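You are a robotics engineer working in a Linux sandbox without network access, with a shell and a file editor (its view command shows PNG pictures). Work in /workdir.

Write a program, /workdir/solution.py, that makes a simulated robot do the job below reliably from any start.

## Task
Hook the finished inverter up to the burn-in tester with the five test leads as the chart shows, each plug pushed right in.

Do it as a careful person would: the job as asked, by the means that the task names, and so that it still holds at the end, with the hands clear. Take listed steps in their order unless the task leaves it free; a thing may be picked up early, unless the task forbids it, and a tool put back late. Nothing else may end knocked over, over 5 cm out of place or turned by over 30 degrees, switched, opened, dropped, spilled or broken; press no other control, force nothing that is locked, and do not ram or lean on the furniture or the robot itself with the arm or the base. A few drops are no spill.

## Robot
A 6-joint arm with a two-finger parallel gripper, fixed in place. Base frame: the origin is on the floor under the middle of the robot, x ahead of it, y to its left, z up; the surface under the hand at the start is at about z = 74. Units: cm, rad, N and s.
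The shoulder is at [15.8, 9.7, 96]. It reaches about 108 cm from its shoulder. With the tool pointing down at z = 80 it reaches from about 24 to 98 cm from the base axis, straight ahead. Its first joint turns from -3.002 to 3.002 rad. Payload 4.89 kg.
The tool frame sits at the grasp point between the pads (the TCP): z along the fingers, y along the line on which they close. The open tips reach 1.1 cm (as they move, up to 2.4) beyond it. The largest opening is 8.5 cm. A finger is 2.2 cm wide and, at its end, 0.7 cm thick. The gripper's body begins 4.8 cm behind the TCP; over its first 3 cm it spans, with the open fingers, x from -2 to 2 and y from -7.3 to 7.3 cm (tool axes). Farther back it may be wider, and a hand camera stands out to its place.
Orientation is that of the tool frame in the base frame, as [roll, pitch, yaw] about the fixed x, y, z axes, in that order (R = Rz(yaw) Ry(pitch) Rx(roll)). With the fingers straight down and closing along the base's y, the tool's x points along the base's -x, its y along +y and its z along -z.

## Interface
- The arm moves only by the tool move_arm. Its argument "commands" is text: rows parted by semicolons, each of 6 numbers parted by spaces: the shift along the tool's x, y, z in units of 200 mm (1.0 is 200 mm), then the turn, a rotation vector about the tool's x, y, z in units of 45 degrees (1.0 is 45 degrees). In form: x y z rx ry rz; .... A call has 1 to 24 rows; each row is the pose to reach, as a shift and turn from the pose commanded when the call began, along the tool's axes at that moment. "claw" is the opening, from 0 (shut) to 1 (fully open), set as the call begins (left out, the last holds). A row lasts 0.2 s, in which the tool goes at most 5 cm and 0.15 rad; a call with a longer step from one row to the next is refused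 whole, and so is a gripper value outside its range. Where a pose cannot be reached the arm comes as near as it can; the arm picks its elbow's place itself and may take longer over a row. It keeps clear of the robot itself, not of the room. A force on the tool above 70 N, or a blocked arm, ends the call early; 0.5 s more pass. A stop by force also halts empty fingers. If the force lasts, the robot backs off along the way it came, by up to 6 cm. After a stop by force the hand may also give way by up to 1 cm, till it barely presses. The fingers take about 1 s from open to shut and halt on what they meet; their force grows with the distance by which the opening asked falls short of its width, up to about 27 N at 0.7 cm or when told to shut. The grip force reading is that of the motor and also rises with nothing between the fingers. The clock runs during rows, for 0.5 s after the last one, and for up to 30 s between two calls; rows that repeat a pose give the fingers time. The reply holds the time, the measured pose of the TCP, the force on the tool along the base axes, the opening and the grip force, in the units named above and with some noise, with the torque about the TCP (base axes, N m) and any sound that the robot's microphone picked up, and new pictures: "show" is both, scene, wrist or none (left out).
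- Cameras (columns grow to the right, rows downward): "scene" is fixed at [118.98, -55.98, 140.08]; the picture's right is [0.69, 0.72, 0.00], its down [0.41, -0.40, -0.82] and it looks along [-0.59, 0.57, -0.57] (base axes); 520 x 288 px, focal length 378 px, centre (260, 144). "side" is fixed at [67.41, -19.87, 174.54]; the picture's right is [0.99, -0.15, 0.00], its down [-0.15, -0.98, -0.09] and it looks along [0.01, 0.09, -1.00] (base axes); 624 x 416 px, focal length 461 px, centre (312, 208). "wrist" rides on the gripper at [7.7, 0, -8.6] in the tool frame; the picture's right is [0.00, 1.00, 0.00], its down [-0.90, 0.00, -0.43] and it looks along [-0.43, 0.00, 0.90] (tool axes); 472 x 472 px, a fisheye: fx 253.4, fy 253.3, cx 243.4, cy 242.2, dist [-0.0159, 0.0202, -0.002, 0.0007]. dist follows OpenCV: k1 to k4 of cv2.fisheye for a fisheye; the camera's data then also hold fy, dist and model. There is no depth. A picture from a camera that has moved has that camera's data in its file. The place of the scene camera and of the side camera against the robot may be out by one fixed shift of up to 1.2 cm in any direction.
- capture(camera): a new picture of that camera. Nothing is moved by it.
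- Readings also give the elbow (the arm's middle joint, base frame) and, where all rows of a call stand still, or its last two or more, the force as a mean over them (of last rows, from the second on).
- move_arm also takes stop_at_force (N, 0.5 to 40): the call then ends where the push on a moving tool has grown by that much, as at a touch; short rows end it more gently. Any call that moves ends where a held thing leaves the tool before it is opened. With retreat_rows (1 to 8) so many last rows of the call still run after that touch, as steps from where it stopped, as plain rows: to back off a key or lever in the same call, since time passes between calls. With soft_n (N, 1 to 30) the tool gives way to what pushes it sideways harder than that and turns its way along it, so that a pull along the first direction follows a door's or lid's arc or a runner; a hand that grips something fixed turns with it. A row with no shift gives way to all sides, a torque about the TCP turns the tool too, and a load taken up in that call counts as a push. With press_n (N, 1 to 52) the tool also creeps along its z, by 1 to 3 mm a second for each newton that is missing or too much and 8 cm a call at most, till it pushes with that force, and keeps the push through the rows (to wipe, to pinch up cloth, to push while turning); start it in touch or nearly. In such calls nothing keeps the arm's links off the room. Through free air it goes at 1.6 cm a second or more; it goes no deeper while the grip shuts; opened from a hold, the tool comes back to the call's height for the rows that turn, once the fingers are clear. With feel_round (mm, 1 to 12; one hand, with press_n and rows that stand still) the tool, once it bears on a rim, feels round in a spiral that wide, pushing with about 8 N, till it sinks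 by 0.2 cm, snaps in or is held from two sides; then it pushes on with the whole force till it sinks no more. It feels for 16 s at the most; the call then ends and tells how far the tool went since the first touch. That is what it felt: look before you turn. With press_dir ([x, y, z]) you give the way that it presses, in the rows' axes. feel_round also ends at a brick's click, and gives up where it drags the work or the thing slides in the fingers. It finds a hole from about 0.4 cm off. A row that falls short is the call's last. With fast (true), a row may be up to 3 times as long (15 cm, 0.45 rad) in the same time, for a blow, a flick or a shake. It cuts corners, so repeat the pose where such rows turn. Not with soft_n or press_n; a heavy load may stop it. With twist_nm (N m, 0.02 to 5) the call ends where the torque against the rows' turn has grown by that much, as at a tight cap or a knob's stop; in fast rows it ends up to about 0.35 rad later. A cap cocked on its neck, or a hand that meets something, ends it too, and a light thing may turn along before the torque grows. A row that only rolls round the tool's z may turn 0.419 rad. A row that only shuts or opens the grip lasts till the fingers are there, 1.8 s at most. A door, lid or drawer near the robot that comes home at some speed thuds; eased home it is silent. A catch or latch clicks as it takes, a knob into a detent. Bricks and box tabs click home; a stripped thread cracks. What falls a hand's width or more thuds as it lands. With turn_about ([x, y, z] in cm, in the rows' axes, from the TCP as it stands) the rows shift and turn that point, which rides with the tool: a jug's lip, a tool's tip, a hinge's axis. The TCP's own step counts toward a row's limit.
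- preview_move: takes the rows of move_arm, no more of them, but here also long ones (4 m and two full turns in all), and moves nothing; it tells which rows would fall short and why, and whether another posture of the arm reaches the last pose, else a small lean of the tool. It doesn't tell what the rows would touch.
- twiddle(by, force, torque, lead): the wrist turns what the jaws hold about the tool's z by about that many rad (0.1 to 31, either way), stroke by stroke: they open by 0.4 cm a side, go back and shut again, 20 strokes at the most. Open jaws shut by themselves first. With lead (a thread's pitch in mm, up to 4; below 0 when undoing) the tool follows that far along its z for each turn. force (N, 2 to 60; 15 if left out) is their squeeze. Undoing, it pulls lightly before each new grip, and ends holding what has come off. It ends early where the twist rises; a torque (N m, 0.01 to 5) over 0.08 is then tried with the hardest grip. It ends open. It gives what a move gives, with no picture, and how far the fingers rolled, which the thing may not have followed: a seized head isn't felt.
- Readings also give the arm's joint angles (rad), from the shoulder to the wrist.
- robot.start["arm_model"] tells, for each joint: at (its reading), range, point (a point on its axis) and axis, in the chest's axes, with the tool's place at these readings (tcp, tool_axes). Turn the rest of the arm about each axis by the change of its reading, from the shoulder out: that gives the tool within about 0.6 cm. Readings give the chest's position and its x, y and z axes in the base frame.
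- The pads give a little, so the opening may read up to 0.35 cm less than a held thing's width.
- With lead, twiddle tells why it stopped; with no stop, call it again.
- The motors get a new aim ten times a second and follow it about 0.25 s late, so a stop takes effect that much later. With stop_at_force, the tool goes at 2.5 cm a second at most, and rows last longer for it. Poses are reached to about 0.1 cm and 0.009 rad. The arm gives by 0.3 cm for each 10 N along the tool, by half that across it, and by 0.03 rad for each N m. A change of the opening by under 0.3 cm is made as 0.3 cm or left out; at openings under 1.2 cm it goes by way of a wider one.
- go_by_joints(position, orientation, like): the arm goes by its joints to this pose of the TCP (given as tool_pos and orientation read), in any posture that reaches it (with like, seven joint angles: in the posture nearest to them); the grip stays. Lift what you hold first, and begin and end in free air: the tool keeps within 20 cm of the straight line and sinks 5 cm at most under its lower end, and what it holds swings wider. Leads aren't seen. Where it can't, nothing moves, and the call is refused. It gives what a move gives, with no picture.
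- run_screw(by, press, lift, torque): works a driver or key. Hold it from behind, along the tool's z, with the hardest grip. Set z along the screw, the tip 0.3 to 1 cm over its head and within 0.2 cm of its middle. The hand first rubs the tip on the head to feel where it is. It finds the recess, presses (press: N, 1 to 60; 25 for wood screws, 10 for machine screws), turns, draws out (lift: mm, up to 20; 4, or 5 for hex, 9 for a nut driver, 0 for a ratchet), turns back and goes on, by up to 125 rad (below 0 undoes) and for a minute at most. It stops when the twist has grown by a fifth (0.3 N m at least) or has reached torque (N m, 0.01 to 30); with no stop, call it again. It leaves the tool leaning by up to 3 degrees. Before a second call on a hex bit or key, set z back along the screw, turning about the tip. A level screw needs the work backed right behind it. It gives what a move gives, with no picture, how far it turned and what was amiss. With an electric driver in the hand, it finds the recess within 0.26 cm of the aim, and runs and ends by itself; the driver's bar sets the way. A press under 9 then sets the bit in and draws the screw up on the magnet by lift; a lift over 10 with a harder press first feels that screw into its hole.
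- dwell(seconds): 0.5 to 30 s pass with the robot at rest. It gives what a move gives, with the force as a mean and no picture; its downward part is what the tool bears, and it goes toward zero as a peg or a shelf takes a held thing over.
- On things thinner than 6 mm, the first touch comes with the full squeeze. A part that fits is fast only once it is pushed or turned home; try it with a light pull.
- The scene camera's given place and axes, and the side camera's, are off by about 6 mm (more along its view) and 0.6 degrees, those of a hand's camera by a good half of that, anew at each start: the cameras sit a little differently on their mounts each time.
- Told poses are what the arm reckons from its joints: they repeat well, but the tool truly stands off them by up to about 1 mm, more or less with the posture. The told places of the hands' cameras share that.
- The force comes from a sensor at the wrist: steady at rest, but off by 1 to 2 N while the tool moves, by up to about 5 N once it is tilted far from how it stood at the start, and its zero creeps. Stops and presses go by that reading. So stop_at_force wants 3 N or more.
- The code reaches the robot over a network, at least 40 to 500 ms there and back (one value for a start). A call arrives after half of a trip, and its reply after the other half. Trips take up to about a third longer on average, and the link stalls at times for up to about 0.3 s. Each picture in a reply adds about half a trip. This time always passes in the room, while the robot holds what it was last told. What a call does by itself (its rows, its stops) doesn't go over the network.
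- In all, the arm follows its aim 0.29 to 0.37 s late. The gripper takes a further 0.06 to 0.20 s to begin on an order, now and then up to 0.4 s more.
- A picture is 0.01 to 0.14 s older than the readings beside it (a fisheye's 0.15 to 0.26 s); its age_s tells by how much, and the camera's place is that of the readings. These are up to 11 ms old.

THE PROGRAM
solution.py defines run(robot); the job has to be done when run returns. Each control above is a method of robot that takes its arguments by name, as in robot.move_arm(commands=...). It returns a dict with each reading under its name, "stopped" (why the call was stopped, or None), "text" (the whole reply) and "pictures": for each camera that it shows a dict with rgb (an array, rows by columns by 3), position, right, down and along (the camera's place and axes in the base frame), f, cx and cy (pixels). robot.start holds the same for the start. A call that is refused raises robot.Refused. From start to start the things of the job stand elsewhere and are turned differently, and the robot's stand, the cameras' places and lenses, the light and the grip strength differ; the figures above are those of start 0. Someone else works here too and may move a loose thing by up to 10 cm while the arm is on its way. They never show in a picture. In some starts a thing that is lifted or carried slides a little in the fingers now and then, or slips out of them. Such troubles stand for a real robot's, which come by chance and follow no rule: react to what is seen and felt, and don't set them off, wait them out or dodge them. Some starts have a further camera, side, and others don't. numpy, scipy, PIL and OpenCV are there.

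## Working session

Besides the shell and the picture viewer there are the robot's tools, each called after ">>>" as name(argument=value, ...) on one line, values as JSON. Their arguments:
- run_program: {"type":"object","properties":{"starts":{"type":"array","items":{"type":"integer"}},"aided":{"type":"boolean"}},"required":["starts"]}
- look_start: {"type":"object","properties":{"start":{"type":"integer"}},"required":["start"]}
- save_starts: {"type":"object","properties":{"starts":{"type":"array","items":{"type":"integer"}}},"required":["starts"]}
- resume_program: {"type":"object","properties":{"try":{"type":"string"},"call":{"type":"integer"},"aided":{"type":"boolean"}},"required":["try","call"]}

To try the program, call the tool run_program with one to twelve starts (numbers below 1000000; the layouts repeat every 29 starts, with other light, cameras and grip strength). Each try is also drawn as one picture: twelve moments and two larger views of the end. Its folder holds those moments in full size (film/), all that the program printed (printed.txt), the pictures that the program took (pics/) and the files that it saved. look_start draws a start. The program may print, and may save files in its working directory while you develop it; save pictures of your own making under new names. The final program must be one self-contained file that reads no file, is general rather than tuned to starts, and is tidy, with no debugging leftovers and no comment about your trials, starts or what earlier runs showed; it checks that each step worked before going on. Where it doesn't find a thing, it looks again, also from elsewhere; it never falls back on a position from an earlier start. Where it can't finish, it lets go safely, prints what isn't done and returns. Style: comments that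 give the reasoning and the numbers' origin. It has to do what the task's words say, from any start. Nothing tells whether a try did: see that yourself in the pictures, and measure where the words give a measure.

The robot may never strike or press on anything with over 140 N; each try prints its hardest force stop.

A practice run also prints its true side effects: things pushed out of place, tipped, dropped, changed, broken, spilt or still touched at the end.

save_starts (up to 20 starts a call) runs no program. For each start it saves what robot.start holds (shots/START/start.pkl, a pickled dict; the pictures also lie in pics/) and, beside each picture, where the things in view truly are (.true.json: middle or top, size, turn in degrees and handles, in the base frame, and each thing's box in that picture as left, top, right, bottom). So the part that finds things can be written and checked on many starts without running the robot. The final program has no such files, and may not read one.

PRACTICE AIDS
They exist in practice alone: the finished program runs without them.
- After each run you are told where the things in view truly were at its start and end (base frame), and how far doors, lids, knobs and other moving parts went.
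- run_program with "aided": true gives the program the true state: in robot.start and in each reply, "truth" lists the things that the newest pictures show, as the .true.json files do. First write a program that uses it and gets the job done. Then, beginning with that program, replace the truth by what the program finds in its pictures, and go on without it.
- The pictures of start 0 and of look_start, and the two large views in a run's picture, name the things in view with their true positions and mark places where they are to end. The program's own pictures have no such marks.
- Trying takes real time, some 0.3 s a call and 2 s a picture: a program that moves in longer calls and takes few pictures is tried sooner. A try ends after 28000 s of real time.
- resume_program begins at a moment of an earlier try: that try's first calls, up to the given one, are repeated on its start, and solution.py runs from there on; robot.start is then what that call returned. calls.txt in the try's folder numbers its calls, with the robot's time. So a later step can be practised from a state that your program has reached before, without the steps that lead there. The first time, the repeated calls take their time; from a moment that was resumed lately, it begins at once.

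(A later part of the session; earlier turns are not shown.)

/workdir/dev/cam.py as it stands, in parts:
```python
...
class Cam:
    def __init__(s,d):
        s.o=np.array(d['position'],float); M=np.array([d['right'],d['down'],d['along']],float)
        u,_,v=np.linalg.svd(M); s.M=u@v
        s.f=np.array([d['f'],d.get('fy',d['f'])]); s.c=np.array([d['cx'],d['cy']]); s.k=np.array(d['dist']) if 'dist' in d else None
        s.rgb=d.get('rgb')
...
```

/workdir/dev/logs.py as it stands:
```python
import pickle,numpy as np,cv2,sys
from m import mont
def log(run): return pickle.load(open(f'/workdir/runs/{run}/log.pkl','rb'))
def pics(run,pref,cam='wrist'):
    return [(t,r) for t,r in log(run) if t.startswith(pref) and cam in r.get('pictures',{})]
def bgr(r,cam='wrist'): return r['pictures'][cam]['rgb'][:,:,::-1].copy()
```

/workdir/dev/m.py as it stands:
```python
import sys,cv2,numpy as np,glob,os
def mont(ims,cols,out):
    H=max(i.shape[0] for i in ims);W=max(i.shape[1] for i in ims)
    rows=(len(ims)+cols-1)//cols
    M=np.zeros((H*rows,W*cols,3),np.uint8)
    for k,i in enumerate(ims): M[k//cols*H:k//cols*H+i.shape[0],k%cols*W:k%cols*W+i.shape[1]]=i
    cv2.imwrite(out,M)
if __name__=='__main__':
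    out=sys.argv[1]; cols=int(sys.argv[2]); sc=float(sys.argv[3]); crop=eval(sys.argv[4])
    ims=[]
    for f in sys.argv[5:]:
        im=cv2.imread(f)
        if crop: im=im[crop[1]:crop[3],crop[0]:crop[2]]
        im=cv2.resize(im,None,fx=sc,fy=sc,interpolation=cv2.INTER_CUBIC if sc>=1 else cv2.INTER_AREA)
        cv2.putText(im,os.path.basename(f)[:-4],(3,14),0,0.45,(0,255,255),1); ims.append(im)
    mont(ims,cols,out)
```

```bash
cd /workdir/dev && cat > p0.py <<'E'
import math
import cv2
import numpy as np
from scipy import ndimage
from scipy.optimize import least_squares, linear_sum_assignment
from scipy.spatial.transform import Rotation

UP = np.array([0.0, 0.0, 1.0])
RING_R = 1.15
PLUG_R = 0.65
PANEL_Z = 79.2

def unit(v):
    return np.asarray(v, float) / np.linalg.norm(v)

def spokes(count):
    angles = np.arange(count) * 2 * np.pi / count
    return np.stack([np.cos(angles), np.sin(angles), 0 * angles], 1)

class View:
    def __init__(self, picture, mount=None):
        self.rgb = picture["rgb"].astype(np.float32)
        self.told_place = np.array(picture["position"], float)
        self.told_axes = Rotation.from_matrix([picture["right"], picture["down"], picture["along"]]).as_matrix()
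        self.focal = np.array([picture["f"], picture.get("fy", picture["f"])])
        self.centre = np.array([picture["cx"], picture["cy"]])
        self.dist = picture.get("dist")
        self.mount = np.zeros(6) if mount is None else mount

    def pose(self, mount=None):
        mount = self.mount if mount is None else mount
        return (self.told_place + mount[:3] @ self.told_axes,
                Rotation.from_rotvec(mount[3:]).as_matrix() @ self.told_axes)

    def project(self, points, mount=None):
        place, axes = self.pose(mount)
        local = (np.asarray(points, float) - place) @ axes.T
        off_axis = np.maximum(np.hypot(local[..., 0], local[..., 1]), 1e-9)
        if self.dist is None:
            radius = off_axis / np.maximum(local[..., 2], 1e-3)
        else:
            angle = np.minimum(np.arctan2(off_axis, local[..., 2]), 1.6)
            radius = angle * np.polyval([*self.dist[::-1], 1.0], angle ** 2)
        return local[..., :2] * (radius / off_axis)[..., None] * self.focal + self.centre

    def sample(self, points):
        pixels = self.project(points).astype(np.float32)
        colours = cv2.remap(self.rgb, pixels[..., 0], pixels[..., 1], cv2.INTER_LINEAR, borderValue=(np.nan,) * 3)
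        if self.dist is not None:
            colours[np.linalg.norm((pixels - self.centre) / self.focal, axis=-1) > 1.05] = np.nan
        return colours

def grid(centre, half_x, half_y, step, ex=(1, 0, 0), ey=(0, 1, 0)):
    across, up = np.meshgrid(np.arange(-half_x, half_x, step), np.arange(half_y, -half_y, -step))
    return np.asarray(centre, float) + across[..., None] * np.asarray(ex) + up[..., None] * np.asarray(ey)

def shifted(image, offset, step):
    warp = np.float32([[1, 0, -offset[0] / step], [0, 1, offset[1] / step]])
    return cv2.warpAffine(image, warp, image.shape[1::-1], borderValue=(np.nan,) * 3)

def peaks(score, least, size):
    rows, cols = np.nonzero((score >= least) & (score == ndimage.maximum_filter(score, size)))
    return sorted(zip(rows, cols), key=lambda at: -score[at])

def whiteness(colours):
    return np.log(colours.min(-1) + 8)

def fit_circle(view, centre, radius, edge_strength, reach=0.4):
    ways = spokes(48)
    radii = radius + np.arange(-reach - 0.1, reach + 0.11, 0.025)
    centre = np.array(centre, float)
    for _ in range(2):
        colours = view.sample(centre + ways[:, None] * radii[:, None])
        slope = ndimage.gaussian_filter1d(colours, 2.0, axis=1, order=1)
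        strength = np.nan_to_num(edge_strength(colours, slope))[:, 4:-4]
        best = strength.argmax(1)
        weight = np.minimum(strength.max(1) / max(np.percentile(strength.max(1), 70), 1e-6), 1).clip(0)
        rim = centre + ways * radii[4:-4][best, None]
        size = radius
        for scale in (0.2, 0.12, 0.08, 0.05, 0.05):
            out = (rim - centre)[:, :2]
            span = np.linalg.norm(out, axis=1)
            miss = span - size
            w = weight / (1 + (miss / scale) ** 2) ** 2
            A = np.c_[out / span[:, None], np.ones(len(rim))]
            d = np.linalg.solve(A.T @ (A * w[:, None]) + np.diag([0.3, 0.3, 2]), A.T @ (w * miss) + [0, 0, 2 * (radius - size)])
            centre[:2] += d[:2]
            size += d[2]
    return centre, float(np.mean((np.abs(miss) < 0.09) & (weight > 0.3))), size

def ring_edge(colours, slope):
    return slope.sum(-1)

def find_rings(view, centre, half, least=0.6, step=0.15):
    points = grid(centre, half, half, step)
    white = whiteness(view.sample(points))
    score = np.mean([np.nan_to_num(np.clip((shifted(white, way * (RING_R + 0.3), step) - shifted(white, way * (RING_R - 0.3), step)) / 0.3, -1, 1)) for way in spokes(16)], 0)
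    score = cv2.GaussianBlur(score, (0, 0), 1.0)
    rings = []
    for at in peaks(score, least, 15):
        place, share, size = fit_circle(view, points[at], RING_R, ring_edge)
        inner = np.nanmedian(view.sample(place + spokes(24)[None] * 0.75)[0], 0)
        outer = np.nanmedian(view.sample(place + spokes(24)[None] * 1.5)[0], 0)
        rings.append((place, share, size, score[at], inner, outer))
    return rings
E
cat > t1.py <<'E'
from p0 import *
from logs import *
import time
np.set_printoptions(precision=2,suppress=True,linewidth=200)
def offs(L):
    g=min([t['centre'] for t in L[0][1]['truth'] if t['name']=='green plug']); return np.array([g[0]-48.5,g[1]+4.0,0])
SOCK=[('red',47.9,3.6),('black',52.1,3.6),('brown',56.3,3.6),('blue',60.5,3.6),('green',64.7,3.6),('green',74.5,3.6),('blue',79.85,3.6),('brown',85.2,3.6),('black',90.55,3.6),('red',74.5,9.8),('black',79.85,9.8),('red',85.2,9.8)]
S=np.array([[x,y,79.2] for c,x,y in SOCK])
if __name__=='__main__':
  for s in [2,9]:
    L=log(f'005_start{s}'); O=offs(L)
    for t,r in L:
        if t in('S1','S2','S5'):
            v=View(r['pictures']['wrist']); t0=time.time()
            R=find_rings(v,O+[69,5,79.2],35,0.5)
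            print(s,t,len(R),'%.2f s'%(time.time()-t0))
            for p,sh,sz,sc,i,o in R:
                d=np.linalg.norm(S+O-p,axis=1); k=d.argmin()
                if d[k]>1.2 or t=='S2': print('   ',SOCK[k][0] if d[k]<1.2 else 'FALSE',(p-O-S[k])[:2] if d[k]<1.2 else (p-O)[:2],'%.2f %.2f %.2f'%(sh,sz,sc),i/o,o.round())
E
python3 t1.py
```

```text
2 S1 70 0.23 s
    FALSE [61.87 20.79] 0.67 1.15 0.98 [0.27 0.68 0.37] [233. 224. 199.]
    FALSE [62.23 25.32] 0.46 1.23 0.98 [0.29 0.48 0.86] [205. 203. 214.]
    FALSE [77.06 20.45] 0.38 1.13 0.95 [0.32 0.69 0.39] [251. 255. 232.]
    FALSE [79.13 25.12] 0.33 1.13 0.93 [0.33 0.5  0.85] [224. 230. 245.]
    FALSE [99.75 22.85] 0.46 1.16 0.85 [0.55 0.43 0.33] [22. 19. 16.]
    FALSE [81.09 30.22] 0.33 1.17 0.81 [0.76 0.53 0.38] [223. 189. 162.]
    FALSE [62.62 31.16] 0.25 1.20 0.78 [0.72 0.51 0.36] [205. 167. 143.]
    FALSE [88.57 19.55] 0.31 1.14 0.74 [0.44 0.4  0.35] [84. 77. 73.]
    FALSE [83.8  -8.54] 0.48 1.15 0.73 [0.69 0.54 0.32] [111. 102. 104.]
    FALSE [84.01 -6.02] 0.42 1.11 0.73 [0.73 0.44 0.47] [103. 125.  96.]
    FALSE [ 48.37 -14.01] 0.46 1.13 0.73 [0.77 0.7  0.69] [175. 123.  78.]
    FALSE [ 86.68 -15.45] 0.25 1.16 0.73 [1.14 0.7  0.74] [165. 141.  91.]
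    FALSE [ 88.03 -15.61] 0.12 1.15 0.72 [0.93 0.55 0.67] [199. 151. 102.]
    FALSE [ 84.09 -14.59] 0.27 1.15 0.72 [0.89 0.5  0.51] [154. 119.  94.]
    FALSE [53.34 21.14] 0.42 1.09 0.71 [0.39 0.37 0.37] [223. 204. 187.]
    FALSE [84.92 38.4 ] 0.46 1.18 0.71 [0.31 0.27 0.28] [239. 232. 224.]
    FALSE [ 46.2  -11.51] 0.31 1.15 0.70 [0.58 0.62 0.69] [163. 116.  73.]
    FALSE [83.14 10.98] 0.27 1.15 0.69 [0.31 0.39 0.33] [154. 102.  91.]
    FALSE [48.62 -8.48] 0.33 1.17 0.69 [0.8  0.81 0.71] [152. 108.  75.]
    FALSE [85.16 20.64] 0.46 1.15 0.68 [0.67 0.64 0.62] [249. 246. 241.]
    FALSE [94.51 23.6 ] 0.19 1.15 0.68 [0.48 0.43 0.38] [78. 72. 67.]
    FALSE [84.09 -4.48] 0.38 1.14 0.67 [0.71 0.59 0.48] [100. 109.  80.]
    FALSE [ 83.8  -11.12] 0.35 1.12 0.67 [0.65 0.54 0.37] [119. 101.  88.]
    FALSE [ 90.22 -11.99] 0.15 1.17 0.66 [0.71 0.68 0.78] [178. 145.  96.]
    FALSE [63.08 36.49] 0.42 1.17 0.66 [0.27 0.26 0.27] [231. 215. 202.]
    FALSE [69.37 -0.04] 0.48 1.14 0.66 [0.78 0.73 0.65] [116. 115. 117.]
    FALSE [83.63 36.31] 0.35 1.13 0.65 [0.33 0.3  0.31] [211. 204. 194.]
    FALSE [90.6  20.42] 0.23 1.16 0.65 [0.45 0.39 0.34] [83. 76. 72.]
    FALSE [92.2  21.77] 0.15 1.15 0.64 [0.46 0.42 0.38] [83. 77. 72.]
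    FALSE [97.47 23.03] 0.25 1.14 0.63 [0.67 0.62 0.56] [32. 27. 24.]
    FALSE [45.72 -6.31] 0.40 1.15 0.63 [0.67 0.78 0.92] [158. 118.  77.]
    FALSE [93.03 31.01] 0.40 1.12 0.61 [0.57 0.53 0.51] [255. 254. 251.]
    FALSE [87.29 24.86] 0.31 1.14 0.61 [0.65 0.61 0.59] [250. 244. 237.]
    FALSE [91.72 36.44] 0.17 1.10 0.60 [0.62 0.58 0.56] [251. 246. 239.]
    FALSE [87.74 -9.44] 0.25 1.15 0.60 [0.58 0.51 0.46] [194. 138.  88.]
    FALSE [48.59 -2.95] 0.25 1.14 0.60 [1.19 0.79 0.7 ] [70. 95. 68.]
    FALSE [83.  20.4] 0.44 1.12 0.59 [0.62 0.58 0.56] [255. 254. 245.]
    FALSE [92.1  25.02] 0.19 1.13 0.59 [0.63 0.6  0.57] [255. 254. 250.]
    FALSE [80.24 37.26] 0.17 1.11 0.59 [0.66 0.62 0.61] [254. 252. 242.]
    FALSE [69.42 10.82] 0.25 1.16 0.59 [0.77 0.77 0.77] [115. 103.  91.]
    FALSE [78.99 37.5 ] 0.25 1.07 0.59 [0.64 0.61 0.6 ] [255. 254. 242.]
    FALSE [68.89 37.5 ] 0.21 1.16 0.57 [0.67 0.65 0.66] [255. 245. 228.]
    FALSE [90.31 38.51] 0.17 1.14 0.57 [0.71 0.68 0.65] [255. 254. 250.]
    FALSE [66.37 37.48] 0.23 1.17 0.56 [0.67 0.66 0.67] [255. 241. 224.]
    FALSE [46.25 -1.67] 0.33 1.14 0.55 [0.49 0.66 0.85] [161. 120.  95.]
    FALSE [90.32 -6.86] 0.25 1.16 0.55 [0.52 0.53 0.8 ] [172. 156. 120.]
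    FALSE [89.36 25.17] 0.46 1.14 0.55 [0.76 0.73 0.7 ] [254. 253. 251.]
    FALSE [46.88 14.53] 0.33 1.14 0.54 [0.71 0.77 0.83] [119. 108. 100.]
    FALSE [ 82.63 -23.57] 0.31 1.13 0.54 [0.82 0.76 0.76] [76. 74. 66.]
    FALSE [53.56 10.51] 0.40 1.08 0.54 [0.55 0.55 0.55] [216. 204. 197.]
    FALSE [87.73 -5.2 ] 0.31 1.14 0.54 [0.58 0.89 0.71] [174. 140.  85.]
    FALSE [54.31 24.83] 0.35 1.12 0.53 [0.47 0.46 0.46] [228. 209. 192.]
    FALSE [88.94 36.07] 0.31 1.13 0.53 [0.75 0.72 0.7 ] [255. 254. 250.]
    FALSE [49.29 10.63] 0.35 1.07 0.53 [0.57 0.57 0.57] [212. 199. 193.]
    FALSE [69.88 32.46] 0.27 1.10 0.52 [0.71 0.69 0.69] [236. 219. 202.]
    FALSE [86.76 29.98] 0.31 1.11 0.51 [0.53 0.49 0.47] [254. 253. 245.]
    FALSE [99.77 21.17] 0.27 1.15 0.50 [0.59 0.48 0.42] [20. 17. 14.]
    FALSE [54.14 30.19] 0.33 1.15 0.50 [0.68 0.68 0.68] [233. 214. 197.]
2 S2 69 0.19 s
    red [-0.81  0.69] 0.96 1.16 0.99 [0.96 0.27 0.25] [224. 204. 198.]
    red [-0.17  0.61] 1.00 1.14 0.99 [0.98 0.31 0.29] [255. 254. 233.]
    brown [0.   0.38] 1.00 1.12 0.99 [0.79 0.5  0.33] [255. 255. 248.]
    black [-0.73  0.66] 1.00 1.17 0.99 [0.27 0.26 0.26] [220. 208. 202.]
    red [0.04 0.51] 1.00 1.14 0.99 [0.96 0.33 0.29] [255. 254. 244.]
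    black [0.03 0.34] 0.98 1.15 0.99 [0.37 0.32 0.29] [255. 255. 251.]
    black [-0.11  0.56] 1.00 1.15 0.99 [0.34 0.3  0.28] [255. 255. 243.]
    brown [-0.61  0.64] 1.00 1.17 0.99 [0.69 0.44 0.29] [221. 206. 198.]
    FALSE [61.29 21.58] 0.75 1.17 0.98 [0.28 0.69 0.37] [252. 250. 228.]
    blue [-0.53  0.6 ] 1.00 1.16 0.98 [0.33 0.51 0.94] [225. 214. 210.]
    green [-0.44  0.56] 1.00 1.16 0.98 [0.36 0.8  0.44] [240. 230. 222.]
    blue [-0.17  0.42] 1.00 1.14 0.98 [0.42 0.56 0.95] [254. 255. 252.]
    green [-0.23  0.47] 1.00 1.14 0.98 [0.42 0.8  0.46] [254. 255. 240.]
    FALSE [76.84 21.5 ] 0.50 1.17 0.97 [0.3  0.71 0.38] [252. 255. 235.]
    FALSE [60.83 25.88] 0.50 1.23 0.96 [0.3  0.48 0.86] [227. 231. 245.]
    FALSE [78.15 25.86] 0.52 1.15 0.95 [0.3  0.46 0.87] [247. 249. 245.]
    FALSE [ 97.16 -20.7 ] 0.12 1.15 0.79 [0.57 0.54 0.52] [39. 35. 32.]
    FALSE [60.11 31.8 ] 0.40 1.19 0.77 [0.66 0.4  0.27] [253. 240. 220.]
    FALSE [79.26 30.65] 0.27 1.22 0.76 [0.72 0.47 0.31] [238. 215. 191.]
    FALSE [84.73 21.39] 0.52 1.16 0.71 [0.67 0.63 0.62] [254. 254. 241.]
    FALSE [78.76 -7.5 ] 0.27 1.12 0.68 [0.38 0.42 0.33] [117.  96. 113.]
    FALSE [52.56 21.7 ] 0.48 1.16 0.68 [0.64 0.63 0.64] [255. 240. 226.]
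    FALSE [ 90.94 -11.  ] 0.27 1.15 0.67 [0.67 0.51 0.54] [157. 148.  93.]
    FALSE [89.31 36.87] 0.15 1.12 0.66 [0.51 0.47 0.46] [255. 254. 242.]
    FALSE [69.74 12.13] 0.31 1.15 0.65 [0.61 0.66 0.7 ] [132. 118. 107.]
    FALSE [80.86 36.7 ] 0.48 1.17 0.64 [0.29 0.27 0.26] [236. 227. 217.]
    FALSE [90.84 -5.74] 0.29 1.16 0.63 [0.56 0.55 0.82] [181. 150. 112.]
    FALSE [59.76 36.88] 0.42 1.18 0.63 [0.3  0.27 0.28] [221. 213. 202.]
    FALSE [88.33 25.84] 0.44 1.13 0.62 [0.59 0.54 0.52] [255. 255. 243.]
    FALSE [90.92 25.52] 0.17 1.15 0.61 [0.58 0.54 0.52] [255. 255. 242.]
    FALSE [48.44 37.96] 0.21 1.14 0.60 [0.37 0.34 0.33] [247. 240. 226.]
    FALSE [ 83.54 -19.12] 0.38 1.16 0.60 [0.64 0.61 0.57] [36. 33. 31.]
    FALSE [87.29 21.46] 0.17 1.13 0.60 [0.46 0.42 0.4 ] [255. 254. 242.]
    FALSE [51.1  -7.15] 0.33 1.14 0.59 [0.71 0.61 0.58] [77. 82. 81.]
    FALSE [91.22 31.56] 0.42 1.12 0.59 [0.44 0.4  0.37] [255. 254. 241.]
    FALSE [88.37 -8.33] 0.29 1.14 0.59 [0.66 0.65 0.58] [191. 135.  88.]
    FALSE [ 98.6 -22.8] 0.33 1.15 0.58 [0.72 0.69 0.68] [31. 27. 25.]
    FALSE [85.79 -2.43] 0.42 1.17 0.58 [0.74 0.67 0.68] [ 97. 100.  86.]
    FALSE [ 84.28 -17.  ] 0.33 1.20 0.57 [0.67 0.64 0.63] [33. 30. 28.]
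    FALSE [81.87 38.85] 0.35 1.19 0.57 [0.3  0.28 0.27] [234. 229. 218.]
    FALSE [102.27 -27.21] 0.25 1.11 0.57 [0.55 0.55 0.52] [42. 38. 35.]
    FALSE [53.64 11.47] 0.35 1.11 0.56 [0.56 0.55 0.55] [211. 198. 192.]
    FALSE [62.92 37.66] 0.15 1.13 0.56 [0.55 0.52 0.52] [255. 250. 236.]
    FALSE [89.22 -1.07] 0.12 1.12 0.56 [0.54 0.69 0.89] [192. 146. 107.]
    FALSE [86.38 25.58] 0.33 1.17 0.56 [0.64 0.6  0.58] [253. 251. 239.]
    FALSE [47.44 15.32] 0.27 1.13 0.56 [0.75 0.79 0.83] [146. 136. 129.]
    FALSE [77.45 38.23] 0.29 1.15 0.55 [0.47 0.44 0.43] [254. 252. 239.]
    FALSE [49.21 11.49] 0.42 1.06 0.55 [0.57 0.56 0.56] [214. 202. 196.]
    FALSE [75.82 38.13] 0.23 1.14 0.55 [0.47 0.43 0.43] [254. 254. 240.]
    FALSE [45.62 11.51] 0.48 1.08 0.54 [0.69 0.68 0.68] [219. 207. 202.]
    FALSE [52.77 25.78] 0.23 1.15 0.54 [0.49 0.46 0.45] [255. 246. 231.]
    FALSE [85.43 -7.5 ] 0.27 1.17 0.54 [0.63 0.5  0.35] [130. 111. 102.]
    FALSE [67.34 32.9 ] 0.48 1.08 0.54 [0.65 0.62 0.63] [250. 243. 228.]
    FALSE [86.55 36.49] 0.29 1.10 0.53 [0.66 0.62 0.61] [255. 255. 243.]
    FALSE [93.68 30.41] 0.25 1.13 0.53 [0.81 0.78 0.77] [255. 254. 243.]
    FALSE [ 40.68 -29.17] 0.21 1.13 0.53 [0.48 0.47 0.47] [61. 55. 51.]
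    FALSE [82.82 21.35] 0.48 1.15 0.53 [0.65 0.6  0.6 ] [255. 254. 240.]
    FALSE [ 86.47 -29.48] 0.35 1.15 0.53 [0.41 0.4  0.39] [70. 63. 59.]
    FALSE [ 44.15 -16.71] 0.38 1.11 0.53 [0.58 0.57 0.57] [57. 52. 48.]
    FALSE [84.48 -9.59] 0.40 1.14 0.52 [0.6  0.5  0.58] [129. 113.  84.]
    FALSE [ 95.35 -28.96] 0.19 1.14 0.52 [0.56 0.61 0.54] [33. 30. 28.]
    FALSE [83.13 25.62] 0.38 1.12 0.51 [0.68 0.65 0.63] [250. 247. 235.]
    FALSE [46.18 -7.96] 0.10 1.15 0.51 [1.17 1.06 0.75] [144. 114.  96.]
    FALSE [69.7  10.58] 0.19 1.16 0.51 [0.86 0.85 0.87] [96. 92. 90.]
    FALSE [69.61  3.28] 0.19 1.15 0.51 [0.89 0.89 0.86] [104. 101.  99.]
    FALSE [67.34 38.29] 0.29 1.12 0.51 [0.49 0.46 0.46] [241. 237. 227.]
    FALSE [89.18 21.7 ] 0.31 1.11 0.50 [0.73 0.69 0.68] [254. 255. 242.]
    FALSE [69.68  8.95] 0.21 1.15 0.50 [0.9  0.89 0.89] [88. 84. 84.]
    FALSE [ 87.81 -14.45] 0.19 1.17 0.50 [0.68 0.8  0.84] [94. 59. 53.]
2 S5 49 0.16 s
    FALSE [61.3  33.38] 0.25 1.12 0.78 [0.53 0.61 0.83] [216. 224. 247.]
    FALSE [58.48 24.47] 0.19 1.14 0.77 [0.34 0.73 0.42] [237. 250. 226.]
    FALSE [58.12 33.49] 0.38 1.17 0.77 [0.51 0.6  0.8 ] [222. 230. 252.]
    FALSE [59.56 33.49] 0.27 1.14 0.77 [0.53 0.62 0.83] [217. 226. 248.]
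    FALSE [66.08 33.21] 0.35 1.10 0.76 [0.55 0.65 0.86] [204. 210. 241.]
    FALSE [53.4  35.85] 0.27 1.13 0.76 [0.39 0.53 0.84] [221. 228. 245.]
    FALSE [67.23 33.37] 0.31 1.12 0.76 [0.54 0.65 0.88] [206. 210. 234.]
    FALSE [55.65 31.36] 0.29 1.12 0.74 [0.38 0.51 0.82] [226. 235. 246.]
    FALSE [ 90.93 -12.18] 0.29 1.16 0.72 [0.64 0.57 0.57] [170. 136.  87.]
    FALSE [59.46 23.02] 0.29 1.18 0.72 [0.53 0.9  0.65] [146. 205. 144.]
    FALSE [76.06 18.83] 0.35 1.16 0.69 [0.34 0.33 0.32] [189. 177. 164.]
    FALSE [70.07  8.09] 0.38 1.13 0.67 [0.58 0.62 0.64] [111. 102.  94.]
    FALSE [72.06 23.54] 0.35 1.11 0.65 [0.75 0.96 0.8 ] [122. 182. 124.]
    FALSE [100.22   9.34] 0.25 1.17 0.65 [0.47 0.42 0.38] [145. 144. 143.]
    FALSE [88.17 -4.91] 0.31 1.13 0.63 [0.72 0.9  0.76] [118. 114.  82.]
    FALSE [69.23 36.01] 0.15 1.15 0.61 [0.48 0.44 0.39] [64. 59. 55.]
    FALSE [ 88.3  -14.45] 0.17 1.15 0.61 [0.82 0.76 0.73] [183. 129.  83.]
    FALSE [90.75 -7.33] 0.27 1.14 0.61 [0.55 0.64 0.97] [187. 142.  91.]
    FALSE [88.18 -9.72] 0.23 1.14 0.61 [0.79 0.74 0.77] [180. 130.  82.]
    FALSE [68.6  37.58] 0.08 1.15 0.60 [0.56 0.51 0.46] [62. 58. 53.]
    FALSE [87.3  35.24] 0.46 1.12 0.59 [0.46 0.42 0.39] [254. 254. 248.]
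    FALSE [69.55 33.11] 0.10 1.14 0.59 [0.5 0.5 0.5] [66. 61. 57.]
    FALSE [67.16 22.98] 0.25 1.13 0.58 [0.52 0.77 0.55] [251. 255. 241.]
    FALSE [68.98 22.92] 0.31 1.12 0.58 [0.51 0.76 0.53] [251. 255. 242.]
    FALSE [62.97 23.04] 0.17 1.14 0.57 [0.52 0.77 0.54] [251. 255. 239.]
    FALSE [81.69 35.27] 0.46 1.15 0.56 [0.42 0.38 0.37] [252. 252. 248.]
    FALSE [88.33 22.42] 0.25 1.13 0.56 [0.37 0.33 0.31] [255. 255. 248.]
    FALSE [65.44 37.98] 0.33 1.12 0.56 [0.76 0.72 0.7 ] [255. 252. 246.]
    FALSE [63.49 -2.06] 0.23 1.12 0.55 [0.9  0.89 0.88] [71. 70. 69.]
    FALSE [70.66 31.34] 0.10 1.15 0.55 [0.61 0.56 0.5 ] [64. 60. 55.]
    FALSE [65.1  -2.13] 0.27 1.16 0.54 [0.87 0.86 0.86] [77. 74. 74.]
    FALSE [87.16 24.77] 0.29 1.13 0.53 [0.66 0.63 0.61] [253. 252. 247.]
    FALSE [81.34 21.57] 0.38 1.10 0.53 [0.37 0.34 0.33] [250. 247. 242.]
    FALSE [85.32 -5.39] 0.31 1.12 0.52 [0.69 0.69 0.79] [ 98. 101.  84.]
    FALSE [84.03 24.55] 0.46 1.13 0.52 [0.38 0.36 0.34] [253. 250. 243.]
    FALSE [83.94 22.1 ] 0.27 1.17 0.52 [0.61 0.58 0.56] [254. 253. 247.]
    FALSE [71.19 29.73] 0.12 1.15 0.52 [0.75 0.74 0.7 ] [64. 60. 55.]
    FALSE [70.08 -0.29] 0.19 1.11 0.52 [0.85 0.88 0.91] [90. 85. 83.]
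    FALSE [86.75 31.3 ] 0.23 1.13 0.51 [0.44 0.42 0.41] [247. 239. 230.]
    FALSE [88.61 23.78] 0.21 1.11 0.50 [0.38 0.35 0.34] [247. 242. 234.]
9 S1 78 0.21 s
    FALSE [62.82 24.56] 0.60 1.20 0.99 [0.27 0.46 0.85] [168. 164. 173.]
    FALSE [62.45 20.2 ] 0.79 1.13 0.98 [0.28 0.68 0.38] [188. 182. 165.]
    FALSE [78.99 24.37] 0.27 1.16 0.97 [0.32 0.49 0.83] [202. 198. 210.]
    FALSE [63.26 29.73] 0.38 1.27 0.94 [0.74 0.55 0.39] [152. 122. 104.]
    FALSE [77.17 20.24] 0.23 1.15 0.93 [0.32 0.7  0.41] [216. 215. 194.]
    FALSE [81.34 29.67] 0.31 1.14 0.92 [0.72 0.53 0.38] [190. 158. 137.]
    FALSE [98.98 19.61] 0.23 1.10 0.78 [0.58 0.51 0.47] [18. 16. 14.]
    FALSE [83.56 35.42] 0.31 1.16 0.78 [0.36 0.35 0.37] [150. 142. 134.]
    FALSE [89.26 17.07] 0.04 1.15 0.74 [0.69 0.67 0.67] [67. 62. 59.]
    FALSE [94.04 20.8 ] 0.15 1.13 0.73 [0.51 0.49 0.46] [59. 55. 54.]
    FALSE [87.89 15.84] 0.08 1.15 0.72 [0.58 0.54 0.5 ] [68. 63. 60.]
    FALSE [91.77 19.  ] 0.08 1.16 0.72 [0.59 0.57 0.55] [65. 60. 58.]
    FALSE [84.24 -9.28] 0.27 1.11 0.72 [0.85 0.65 0.48] [93. 83. 67.]
    FALSE [ 88.01 -13.99] 0.33 1.14 0.71 [0.81 0.61 0.58] [178. 119.  80.]
    FALSE [84.07 -5.56] 0.46 1.09 0.71 [0.77 0.55 0.45] [86. 95. 87.]
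    FALSE [ 84.27 -14.1 ] 0.29 1.10 0.71 [0.79 0.55 0.5 ] [131. 106.  83.]
    FALSE [ 89.93 -11.33] 0.25 1.16 0.71 [0.71 0.64 0.69] [140. 119.  79.]
    FALSE [63.73 35.3 ] 0.50 1.16 0.70 [0.26 0.26 0.28] [175. 164. 155.]
    FALSE [101.71  36.42] 0.48 1.13 0.70 [0.29 0.26 0.24] [134. 126. 119.]
    FALSE [ 50.21 -14.48] 0.19 1.14 0.70 [1.29 0.79 0.66] [124.  99.  77.]
    FALSE [49.75 -8.27] 0.54 1.14 0.69 [0.81 0.8  0.72] [133.  98.  66.]
    FALSE [91.68 24.54] 0.17 1.11 0.68 [0.62 0.62 0.61] [245. 231. 220.]
    FALSE [ 47.34 -11.17] 0.31 1.13 0.68 [0.64 0.65 0.72] [149. 108.  69.]
    FALSE [54.09 20.39] 0.40 1.13 0.68 [0.65 0.65 0.65] [177. 165. 154.]
    FALSE [ 84.3  -11.75] 0.29 1.12 0.67 [0.65 0.55 0.52] [97. 87. 72.]
    FALSE [84.12 -4.53] 0.19 1.12 0.67 [0.75 0.7  0.59] [86. 88. 69.]
    FALSE [64.02 37.13] 0.50 1.19 0.66 [0.27 0.26 0.28] [173. 163. 153.]
    FALSE [84.98 20.21] 0.48 1.17 0.65 [0.64 0.63 0.63] [228. 217. 205.]
    FALSE [46.77 -1.67] 0.31 1.15 0.64 [0.54 0.73 0.88] [149. 113.  95.]
    FALSE [46.53 -6.24] 0.50 1.13 0.64 [0.69 0.84 0.95] [144. 105.  79.]
    FALSE [49.01 -2.44] 0.23 1.20 0.64 [0.66 0.68 0.73] [93. 92. 64.]
    FALSE [86.91 24.24] 0.42 1.10 0.64 [0.62 0.62 0.62] [219. 208. 197.]
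    FALSE [69.84 10.77] 0.19 1.16 0.63 [0.67 0.69 0.68] [101.  91.  80.]
    FALSE [82.97 20.11] 0.42 1.13 0.61 [0.57 0.57 0.58] [234. 220. 207.]
    FALSE [69.79  0.24] 0.40 1.15 0.61 [0.83 0.77 0.67] [95. 96. 98.]
    FALSE [92.58 30.15] 0.40 1.13 0.61 [0.61 0.61 0.59] [236. 223. 213.]
    FALSE [50.75 35.34] 0.44 1.19 0.61 [0.5  0.49 0.48] [172. 161. 152.]
    FALSE [55.16 24.79] 0.21 1.13 0.61 [0.48 0.47 0.47] [178. 165. 155.]
    FALSE [47.72 14.2 ] 0.31 1.15 0.61 [0.66 0.7  0.76] [89. 83. 78.]
    FALSE [68.91 36.42] 0.29 1.14 0.60 [0.61 0.61 0.61] [206. 192. 181.]
    FALSE [91.54 35.48] 0.23 1.13 0.60 [0.68 0.67 0.66] [218. 206. 197.]
    FALSE [79.82 36.32] 0.17 1.12 0.60 [0.65 0.65 0.65] [225. 213. 201.]
    FALSE [ 87.71 -27.24] 0.15 1.15 0.59 [0.42 0.41 0.4 ] [65. 62. 59.]
    FALSE [87.73 -8.78] 0.31 1.14 0.58 [0.81 0.78 0.71] [154. 112.  74.]
    FALSE [88.89 20.65] 0.15 1.13 0.57 [0.62 0.61 0.6 ] [243. 231. 219.]
    FALSE [99.02 27.21] 0.25 1.16 0.57 [0.72 0.71 0.71] [64. 59. 59.]
    FALSE [89.83 37.27] 0.12 1.14 0.56 [0.74 0.73 0.72] [233. 220. 211.]
    FALSE [87.33 20.57] 0.33 1.11 0.56 [0.75 0.73 0.74] [216. 206. 195.]
    FALSE [88.7  35.04] 0.35 1.14 0.55 [0.75 0.75 0.74] [235. 221. 211.]
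    FALSE [54.37 10.29] 0.29 1.09 0.54 [0.64 0.63 0.64] [169. 163. 160.]
    FALSE [96.68 17.27] 0.19 1.14 0.54 [0.68 0.64 0.63] [28. 26. 24.]
    FALSE [84.14 -2.29] 0.21 1.16 0.54 [0.86 0.86 0.88] [86. 86. 82.]
    FALSE [71.56 36.58] 0.21 1.15 0.54 [0.7  0.7  0.69] [174. 163. 155.]
    FALSE [102.52  30.91] 0.10 1.15 0.53 [0.9  0.87 0.89] [27. 22. 20.]
    FALSE [88.96 24.67] 0.25 1.15 0.53 [0.66 0.65 0.64] [233. 220. 210.]
    FALSE [90.22 -6.3 ] 0.27 1.16 0.52 [0.71 0.71 0.79] [142. 126. 104.]
    FALSE [94.53 35.71] 0.15 1.16 0.52 [0.71 0.7  0.69] [242. 230. 219.]
    FALSE [87.77 -3.44] 0.25 1.15 0.52 [0.99 0.84 0.8 ] [92. 97. 72.]
    FALSE [88.07 -1.77] 0.31 1.14 0.52 [0.61 0.75 0.87] [153. 122. 102.]
    FALSE [50.21 10.38] 0.25 1.09 0.52 [0.66 0.66 0.66] [166. 160. 159.]
    FALSE [69.77  2.28] 0.29 1.14 0.51 [0.94 0.89 0.82] [76. 73. 71.]
    FALSE [58.82 14.14] 0.44 1.15 0.51 [0.79 0.77 0.75] [123. 115. 108.]
    FALSE [102.57  18.64] 0.42 1.18 0.51 [0.7  0.69 0.63] [25. 23. 21.]
    FALSE [62.96 14.01] 0.35 1.13 0.51 [0.82 0.82 0.82] [141. 130. 121.]
    FALSE [55.1  29.24] 0.46 1.15 0.51 [0.77 0.77 0.76] [181. 168. 158.]
    FALSE [46.71 10.35] 0.29 1.10 0.50 [0.69 0.69 0.71] [169. 164. 161.]
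9 S2 85 0.21 s
    FALSE [61.06 24.41] 0.62 1.19 0.99 [0.25 0.44 0.85] [212. 207. 211.]
    red [0.04 0.06] 1.00 1.10 0.99 [0.95 0.26 0.24] [163. 152. 149.]
    brown [-0.09  0.07] 1.00 1.11 0.99 [0.66 0.42 0.28] [168. 160. 157.]
    black [-0.59  0.03] 1.00 1.10 0.99 [0.31 0.28 0.29] [246. 235. 212.]
    brown [-0.45  0.03] 1.00 1.11 0.99 [0.63 0.43 0.32] [249. 235. 210.]
    FALSE [77.72 24.49] 0.50 1.13 0.99 [0.27 0.45 0.83] [214. 208. 212.]
    red [-0.32 -0.01] 1.00 1.10 0.99 [0.85 0.27 0.27] [240. 221. 194.]
    red [-0.45 -0.02] 1.00 1.09 0.99 [0.85 0.29 0.28] [250. 229. 204.]
    black [-0.44 -0.02] 1.00 1.09 0.99 [0.26 0.24 0.26] [242. 228. 202.]
    black [-0.02  0.06] 1.00 1.10 0.98 [0.25 0.24 0.24] [162. 156. 154.]
    FALSE [61.5  20.37] 0.77 1.11 0.98 [0.28 0.68 0.37] [221. 212. 195.]
    green [-0.34  0.03] 1.00 1.12 0.98 [0.33 0.71 0.44] [238. 226. 197.]
    blue [-0.15  0.06] 1.00 1.11 0.98 [0.31 0.5  0.94] [176. 170. 169.]
    green [-0.21  0.06] 1.00 1.11 0.97 [0.34 0.79 0.43] [192. 187. 183.]
    FALSE [76.46 20.38] 0.48 1.12 0.96 [0.29 0.69 0.38] [226. 218. 203.]
    blue [-0.47  0.04] 1.00 1.10 0.96 [0.32 0.47 0.9 ] [244. 233. 213.]
    FALSE [60.55 29.14] 0.46 1.25 0.95 [0.67 0.46 0.3 ] [205. 177. 160.]
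    FALSE [78.92 29.38] 0.33 1.21 0.93 [0.73 0.52 0.36] [192. 159. 141.]
    FALSE [ 46.6  -11.88] 0.27 1.13 0.78 [0.42 0.36 0.38] [103. 100.  90.]
    FALSE [ 80.76 -18.37] 0.33 1.15 0.78 [0.57 0.54 0.54] [44. 41. 38.]
    FALSE [ 90.05 -10.62] 0.27 1.15 0.77 [0.7  0.62 0.59] [140. 113.  76.]
    FALSE [ 93.17 -20.69] 0.27 1.13 0.75 [0.59 0.55 0.52] [27. 24. 23.]
    FALSE [45.82 36.4 ] 0.42 1.14 0.71 [0.48 0.47 0.46] [211. 200. 191.]
    FALSE [80.92 36.36] 0.46 1.18 0.71 [0.28 0.27 0.28] [194. 183. 175.]
    FALSE [77.99 -8.27] 0.23 1.12 0.70 [0.35 0.39 0.39] [105.  87.  85.]
    FALSE [ 82.18 -16.39] 0.40 1.14 0.70 [0.51 0.47 0.44] [33. 31. 30.]
    FALSE [ 82.52 -15.13] 0.29 1.13 0.70 [0.53 0.49 0.49] [39. 36. 34.]
    FALSE [ 38.92 -25.59] 0.46 1.13 0.69 [0.53 0.54 0.46] [24. 23. 22.]
    FALSE [59.58 36.4 ] 0.48 1.18 0.69 [0.25 0.24 0.26] [205. 194. 185.]
    FALSE [87.75 -8.15] 0.38 1.12 0.69 [0.72 0.72 0.66] [147. 106.  72.]
    FALSE [84.14 20.41] 0.48 1.12 0.65 [0.62 0.61 0.6 ] [230. 217. 204.]
    FALSE [88.29 34.94] 0.19 1.13 0.65 [0.61 0.6  0.59] [223. 212. 202.]
    FALSE [ 84.16 -12.15] 0.29 1.12 0.65 [0.54 0.55 0.6 ] [89. 74. 59.]
    FALSE [53.08 20.41] 0.52 1.11 0.64 [0.62 0.62 0.63] [216. 202. 190.]
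    FALSE [ 48.38 -16.1 ] 0.31 1.13 0.64 [0.45 0.41 0.37] [39. 36. 35.]
    FALSE [ 49.68 -18.53] 0.44 1.16 0.64 [0.68 0.69 0.71] [41. 38. 36.]
    FALSE [53.13 -8.01] 0.27 1.13 0.64 [0.62 0.6  0.59] [76. 73. 71.]
    FALSE [53.3  24.39] 0.19 1.12 0.64 [0.45 0.45 0.44] [223. 210. 198.]
    FALSE [90.56 24.55] 0.19 1.14 0.63 [0.67 0.66 0.66] [231. 218. 206.]
    FALSE [69.68 11.39] 0.25 1.15 0.63 [0.61 0.67 0.74] [105.  96.  86.]
    FALSE [ 91.76 -26.84] 0.10 1.15 0.63 [0.63 0.68 0.68] [22. 21. 19.]
    FALSE [ 37.33 -19.92] 0.46 1.12 0.62 [0.76 0.75 0.76] [26. 24. 22.]
    FALSE [51.47 36.94] 0.21 1.14 0.62 [0.68 0.68 0.68] [230. 216. 206.]
    FALSE [87.45 24.55] 0.38 1.12 0.62 [0.6  0.58 0.58] [228. 214. 203.]
    FALSE [90.35 -5.68] 0.29 1.12 0.61 [0.71 0.66 0.92] [138. 122.  91.]
    FALSE [ 87.93 -13.22] 0.21 1.15 0.61 [0.78 0.81 0.77] [161. 103.  68.]
    FALSE [82.52 24.4 ] 0.35 1.14 0.61 [0.67 0.66 0.66] [224. 211. 200.]
    FALSE [86.59 20.43] 0.27 1.13 0.60 [0.56 0.55 0.54] [222. 210. 198.]
    FALSE [46.56 34.66] 0.46 1.14 0.60 [0.54 0.53 0.53] [210. 199. 189.]
    FALSE [86.59 36.5 ] 0.33 1.08 0.60 [0.53 0.52 0.51] [221. 210. 200.]
    FALSE [85.61 24.37] 0.35 1.11 0.60 [0.58 0.57 0.56] [224. 212. 201.]
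    FALSE [49.45 35.6 ] 0.29 1.12 0.60 [0.5  0.49 0.48] [214. 203. 193.]
    FALSE [90.18 29.86] 0.48 1.12 0.60 [0.49 0.47 0.46] [228. 215. 205.]
    FALSE [48.06 14.47] 0.31 1.14 0.60 [0.67 0.71 0.76] [122. 117. 111.]
    FALSE [ 38.39 -18.35] 0.35 1.17 0.59 [0.76 0.76 0.79] [33. 30. 28.]
    FALSE [ 76.1  -27.45] 0.40 1.14 0.59 [0.76 0.75 0.73] [41. 39. 37.]
    FALSE [49.12 -7.71] 0.33 1.16 0.59 [0.99 0.91 0.7 ] [115.  89.  69.]
    FALSE [84.87 -3.38] 0.12 1.14 0.59 [0.76 0.87 0.67] [81. 84. 69.]
    FALSE [62.98 35.4 ] 0.17 1.14 0.59 [0.67 0.66 0.67] [227. 214. 204.]
    FALSE [ 53.69 -27.54] 0.48 1.18 0.59 [0.7  0.67 0.66] [39. 36. 34.]
    FALSE [88.78 -1.38] 0.12 1.14 0.57 [0.55 0.68 0.85] [151. 113.  82.]
    FALSE [82.26 20.32] 0.52 1.10 0.57 [0.58 0.58 0.58] [230. 217. 205.]
    FALSE [48.53 -1.08] 0.15 1.12 0.56 [0.43 0.59 0.87] [119.  87.  60.]
    FALSE [54.18 10.65] 0.35 1.07 0.56 [0.63 0.63 0.63] [164. 158. 155.]
    FALSE [77.47 35.77] 0.21 1.15 0.56 [0.63 0.63 0.63] [229. 216. 205.]
    FALSE [ 95.1  -23.77] 0.42 1.16 0.55 [0.78 0.82 0.78] [18. 15. 15.]
    FALSE [76.02 35.94] 0.19 1.14 0.54 [0.57 0.57 0.57] [228. 214. 204.]
    FALSE [47.08 -5.31] 0.12 1.16 0.54 [1.09 0.92 0.73] [106.  90.  77.]
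    FALSE [49.91 10.76] 0.25 1.11 0.54 [0.68 0.67 0.68] [169. 163. 161.]
    FALSE [85.   -8.49] 0.19 1.11 0.54 [0.99 0.79 0.61] [99. 84. 70.]
    FALSE [69.71  2.15] 0.12 1.15 0.53 [0.9  0.9  0.85] [85. 85. 83.]
    FALSE [46.58 10.9 ] 0.35 1.12 0.53 [0.69 0.69 0.7 ] [173. 167. 165.]
    FALSE [51.51 10.57] 0.42 1.13 0.53 [0.78 0.78 0.78] [168. 161. 160.]
    FALSE [51.48 -4.93] 0.42 1.19 0.53 [1.46 0.94 0.78] [75. 87. 67.]
    FALSE [51.64 -1.27] 0.25 1.12 0.53 [0.62 0.69 0.77] [90. 77. 67.]
    FALSE [ 97.03 -26.33] 0.25 1.15 0.53 [0.9  0.84 0.76] [20. 19. 17.]
    FALSE [92.6  28.97] 0.29 1.13 0.52 [0.77 0.77 0.76] [229. 216. 206.]
    FALSE [55.67 20.35] 0.44 1.14 0.52 [0.77 0.76 0.77] [213. 201. 189.]
    FALSE [85.6  34.62] 0.23 1.14 0.51 [0.73 0.73 0.73] [226. 214. 204.]
    FALSE [69.69  8.98] 0.17 1.15 0.51 [0.91 0.89 0.86] [64. 64. 65.]
    FALSE [ 95.86 -18.24] 0.44 1.14 0.51 [1.01 1.   0.99] [47. 44. 43.]
    FALSE [53.09 14.33] 0.19 1.13 0.51 [0.7  0.7  0.69] [153. 144. 135.]
    FALSE [ 47.27 -25.81] 0.40 1.14 0.50 [0.95 0.93 0.91] [45. 41. 39.]
    FALSE [92.02 35.17] 0.17 1.14 0.50 [0.61 0.6  0.59] [228. 216. 206.]
    FALSE [69.71  6.46] 0.19 1.15 0.50 [0.88 0.89 0.89] [70. 67. 69.]
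9 S5 50 0.16 s
    FALSE [60.28 22.72] 0.29 1.13 0.82 [0.43 0.84 0.56] [137. 171. 131.]
    FALSE [59.36 24.08] 0.23 1.12 0.81 [0.33 0.71 0.42] [196. 203. 179.]
    FALSE [69.24 32.56] 0.40 1.13 0.79 [0.58 0.66 0.84] [185. 185. 205.]
    FALSE [54.96 34.41] 0.35 1.14 0.79 [0.41 0.57 0.88] [158. 164. 191.]
    FALSE [70.48  8.23] 0.40 1.12 0.78 [0.53 0.57 0.61] [82. 76. 72.]
    FALSE [ 90.82 -11.04] 0.25 1.16 0.77 [0.64 0.57 0.56] [142. 113.  74.]
    FALSE [ 88.22 -13.55] 0.25 1.16 0.76 [0.7  0.58 0.67] [159. 111.  71.]
    FALSE [61.33 32.54] 0.38 1.07 0.75 [0.59 0.66 0.84] [181. 182. 203.]
    FALSE [76.74 19.88] 0.42 1.16 0.75 [0.27 0.27 0.26] [187. 175. 165.]
    FALSE [56.66 30.74] 0.25 1.13 0.74 [0.4  0.54 0.86] [169. 173. 195.]
    FALSE [99.75 11.4 ] 0.40 1.19 0.73 [0.54 0.5  0.46] [98. 99. 98.]
    FALSE [64.53 32.6 ] 0.21 1.11 0.72 [0.66 0.73 0.93] [167. 170. 188.]
    FALSE [71.96 32.59] 0.10 1.15 0.71 [0.59 0.62 0.67] [51. 49. 47.]
    FALSE [70.75 37.83] 0.00 1.15 0.71 [0.54 0.52 0.49] [47. 45. 42.]
    FALSE [71.34 35.86] 0.10 1.15 0.70 [0.6  0.56 0.53] [52. 49. 47.]
    FALSE [87.98 -8.82] 0.23 1.13 0.67 [0.72 0.71 0.69] [151. 109.  68.]
    FALSE [74.1  23.31] 0.21 1.12 0.64 [0.62 0.46 0.56] [ 89. 133.  91.]
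    FALSE [88.04 -4.02] 0.33 1.14 0.63 [0.93 0.86 0.78] [77. 95. 67.]
    FALSE [86.88 34.47] 0.35 1.13 0.62 [0.51 0.5  0.5 ] [217. 205. 195.]
    FALSE [73.42 28.62] 0.15 1.15 0.62 [0.55 0.57 0.54] [54. 51. 48.]
    FALSE [90.69 -6.31] 0.21 1.12 0.60 [0.57 0.66 0.95] [151. 116.  76.]
    FALSE [70.46  4.56] 0.25 1.13 0.59 [0.76 0.76 0.77] [63. 61. 61.]
    FALSE [87.82 22.29] 0.15 1.12 0.59 [0.45 0.43 0.43] [226. 214. 203.]
    FALSE [83.84 24.23] 0.38 1.11 0.58 [0.45 0.44 0.44] [209. 198. 188.]
    FALSE [68.99 23.33] 0.29 1.12 0.58 [0.62 0.82 0.67] [211. 207. 189.]
    FALSE [81.57 34.46] 0.27 1.13 0.58 [0.51 0.5  0.49] [218. 206. 197.]
    FALSE [71.01 22.74] 0.33 1.14 0.58 [0.59 0.81 0.64] [215. 209. 195.]
    FALSE [67.62 22.75] 0.27 1.11 0.57 [0.59 0.8  0.63] [213. 207. 194.]
    FALSE [66.1  36.87] 0.23 1.10 0.57 [0.79 0.79 0.78] [200. 189. 181.]
    FALSE [63.52 22.77] 0.17 1.14 0.57 [0.57 0.79 0.61] [210. 206. 190.]
    FALSE [66.75 -1.54] 0.40 1.19 0.54 [0.9  0.9  0.89] [62. 60. 62.]
    FALSE [65.17 23.3 ] 0.15 1.15 0.54 [0.67 0.85 0.71] [201. 199. 182.]
    FALSE [65.09 -1.48] 0.33 1.16 0.53 [0.93 0.91 0.92] [56. 56. 56.]
    FALSE [83.72 21.95] 0.19 1.13 0.53 [0.61 0.6  0.6 ] [211. 200. 191.]
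    FALSE [ 85.94 -13.65] 0.21 1.15 0.53 [0.74 0.56 0.79] [116. 103.  70.]
    FALSE [86.77 24.44] 0.23 1.13 0.53 [0.58 0.57 0.57] [215. 204. 194.]
    FALSE [63.62 -1.54] 0.21 1.17 0.52 [0.9  0.87 0.88] [52. 53. 54.]
    FALSE [88.07 23.77] 0.25 1.13 0.52 [0.5  0.49 0.48] [209. 199. 191.]
    FALSE [90.35 14.03] 0.29 1.15 0.51 [0.7  0.74 0.8 ] [162. 154. 145.]
    FALSE [70.42 -0.06] 0.29 1.14 0.51 [0.83 0.87 0.88] [66. 64. 65.]
    FALSE [86.34 30.74] 0.19 1.13 0.51 [0.58 0.58 0.56] [200. 189. 181.]
```

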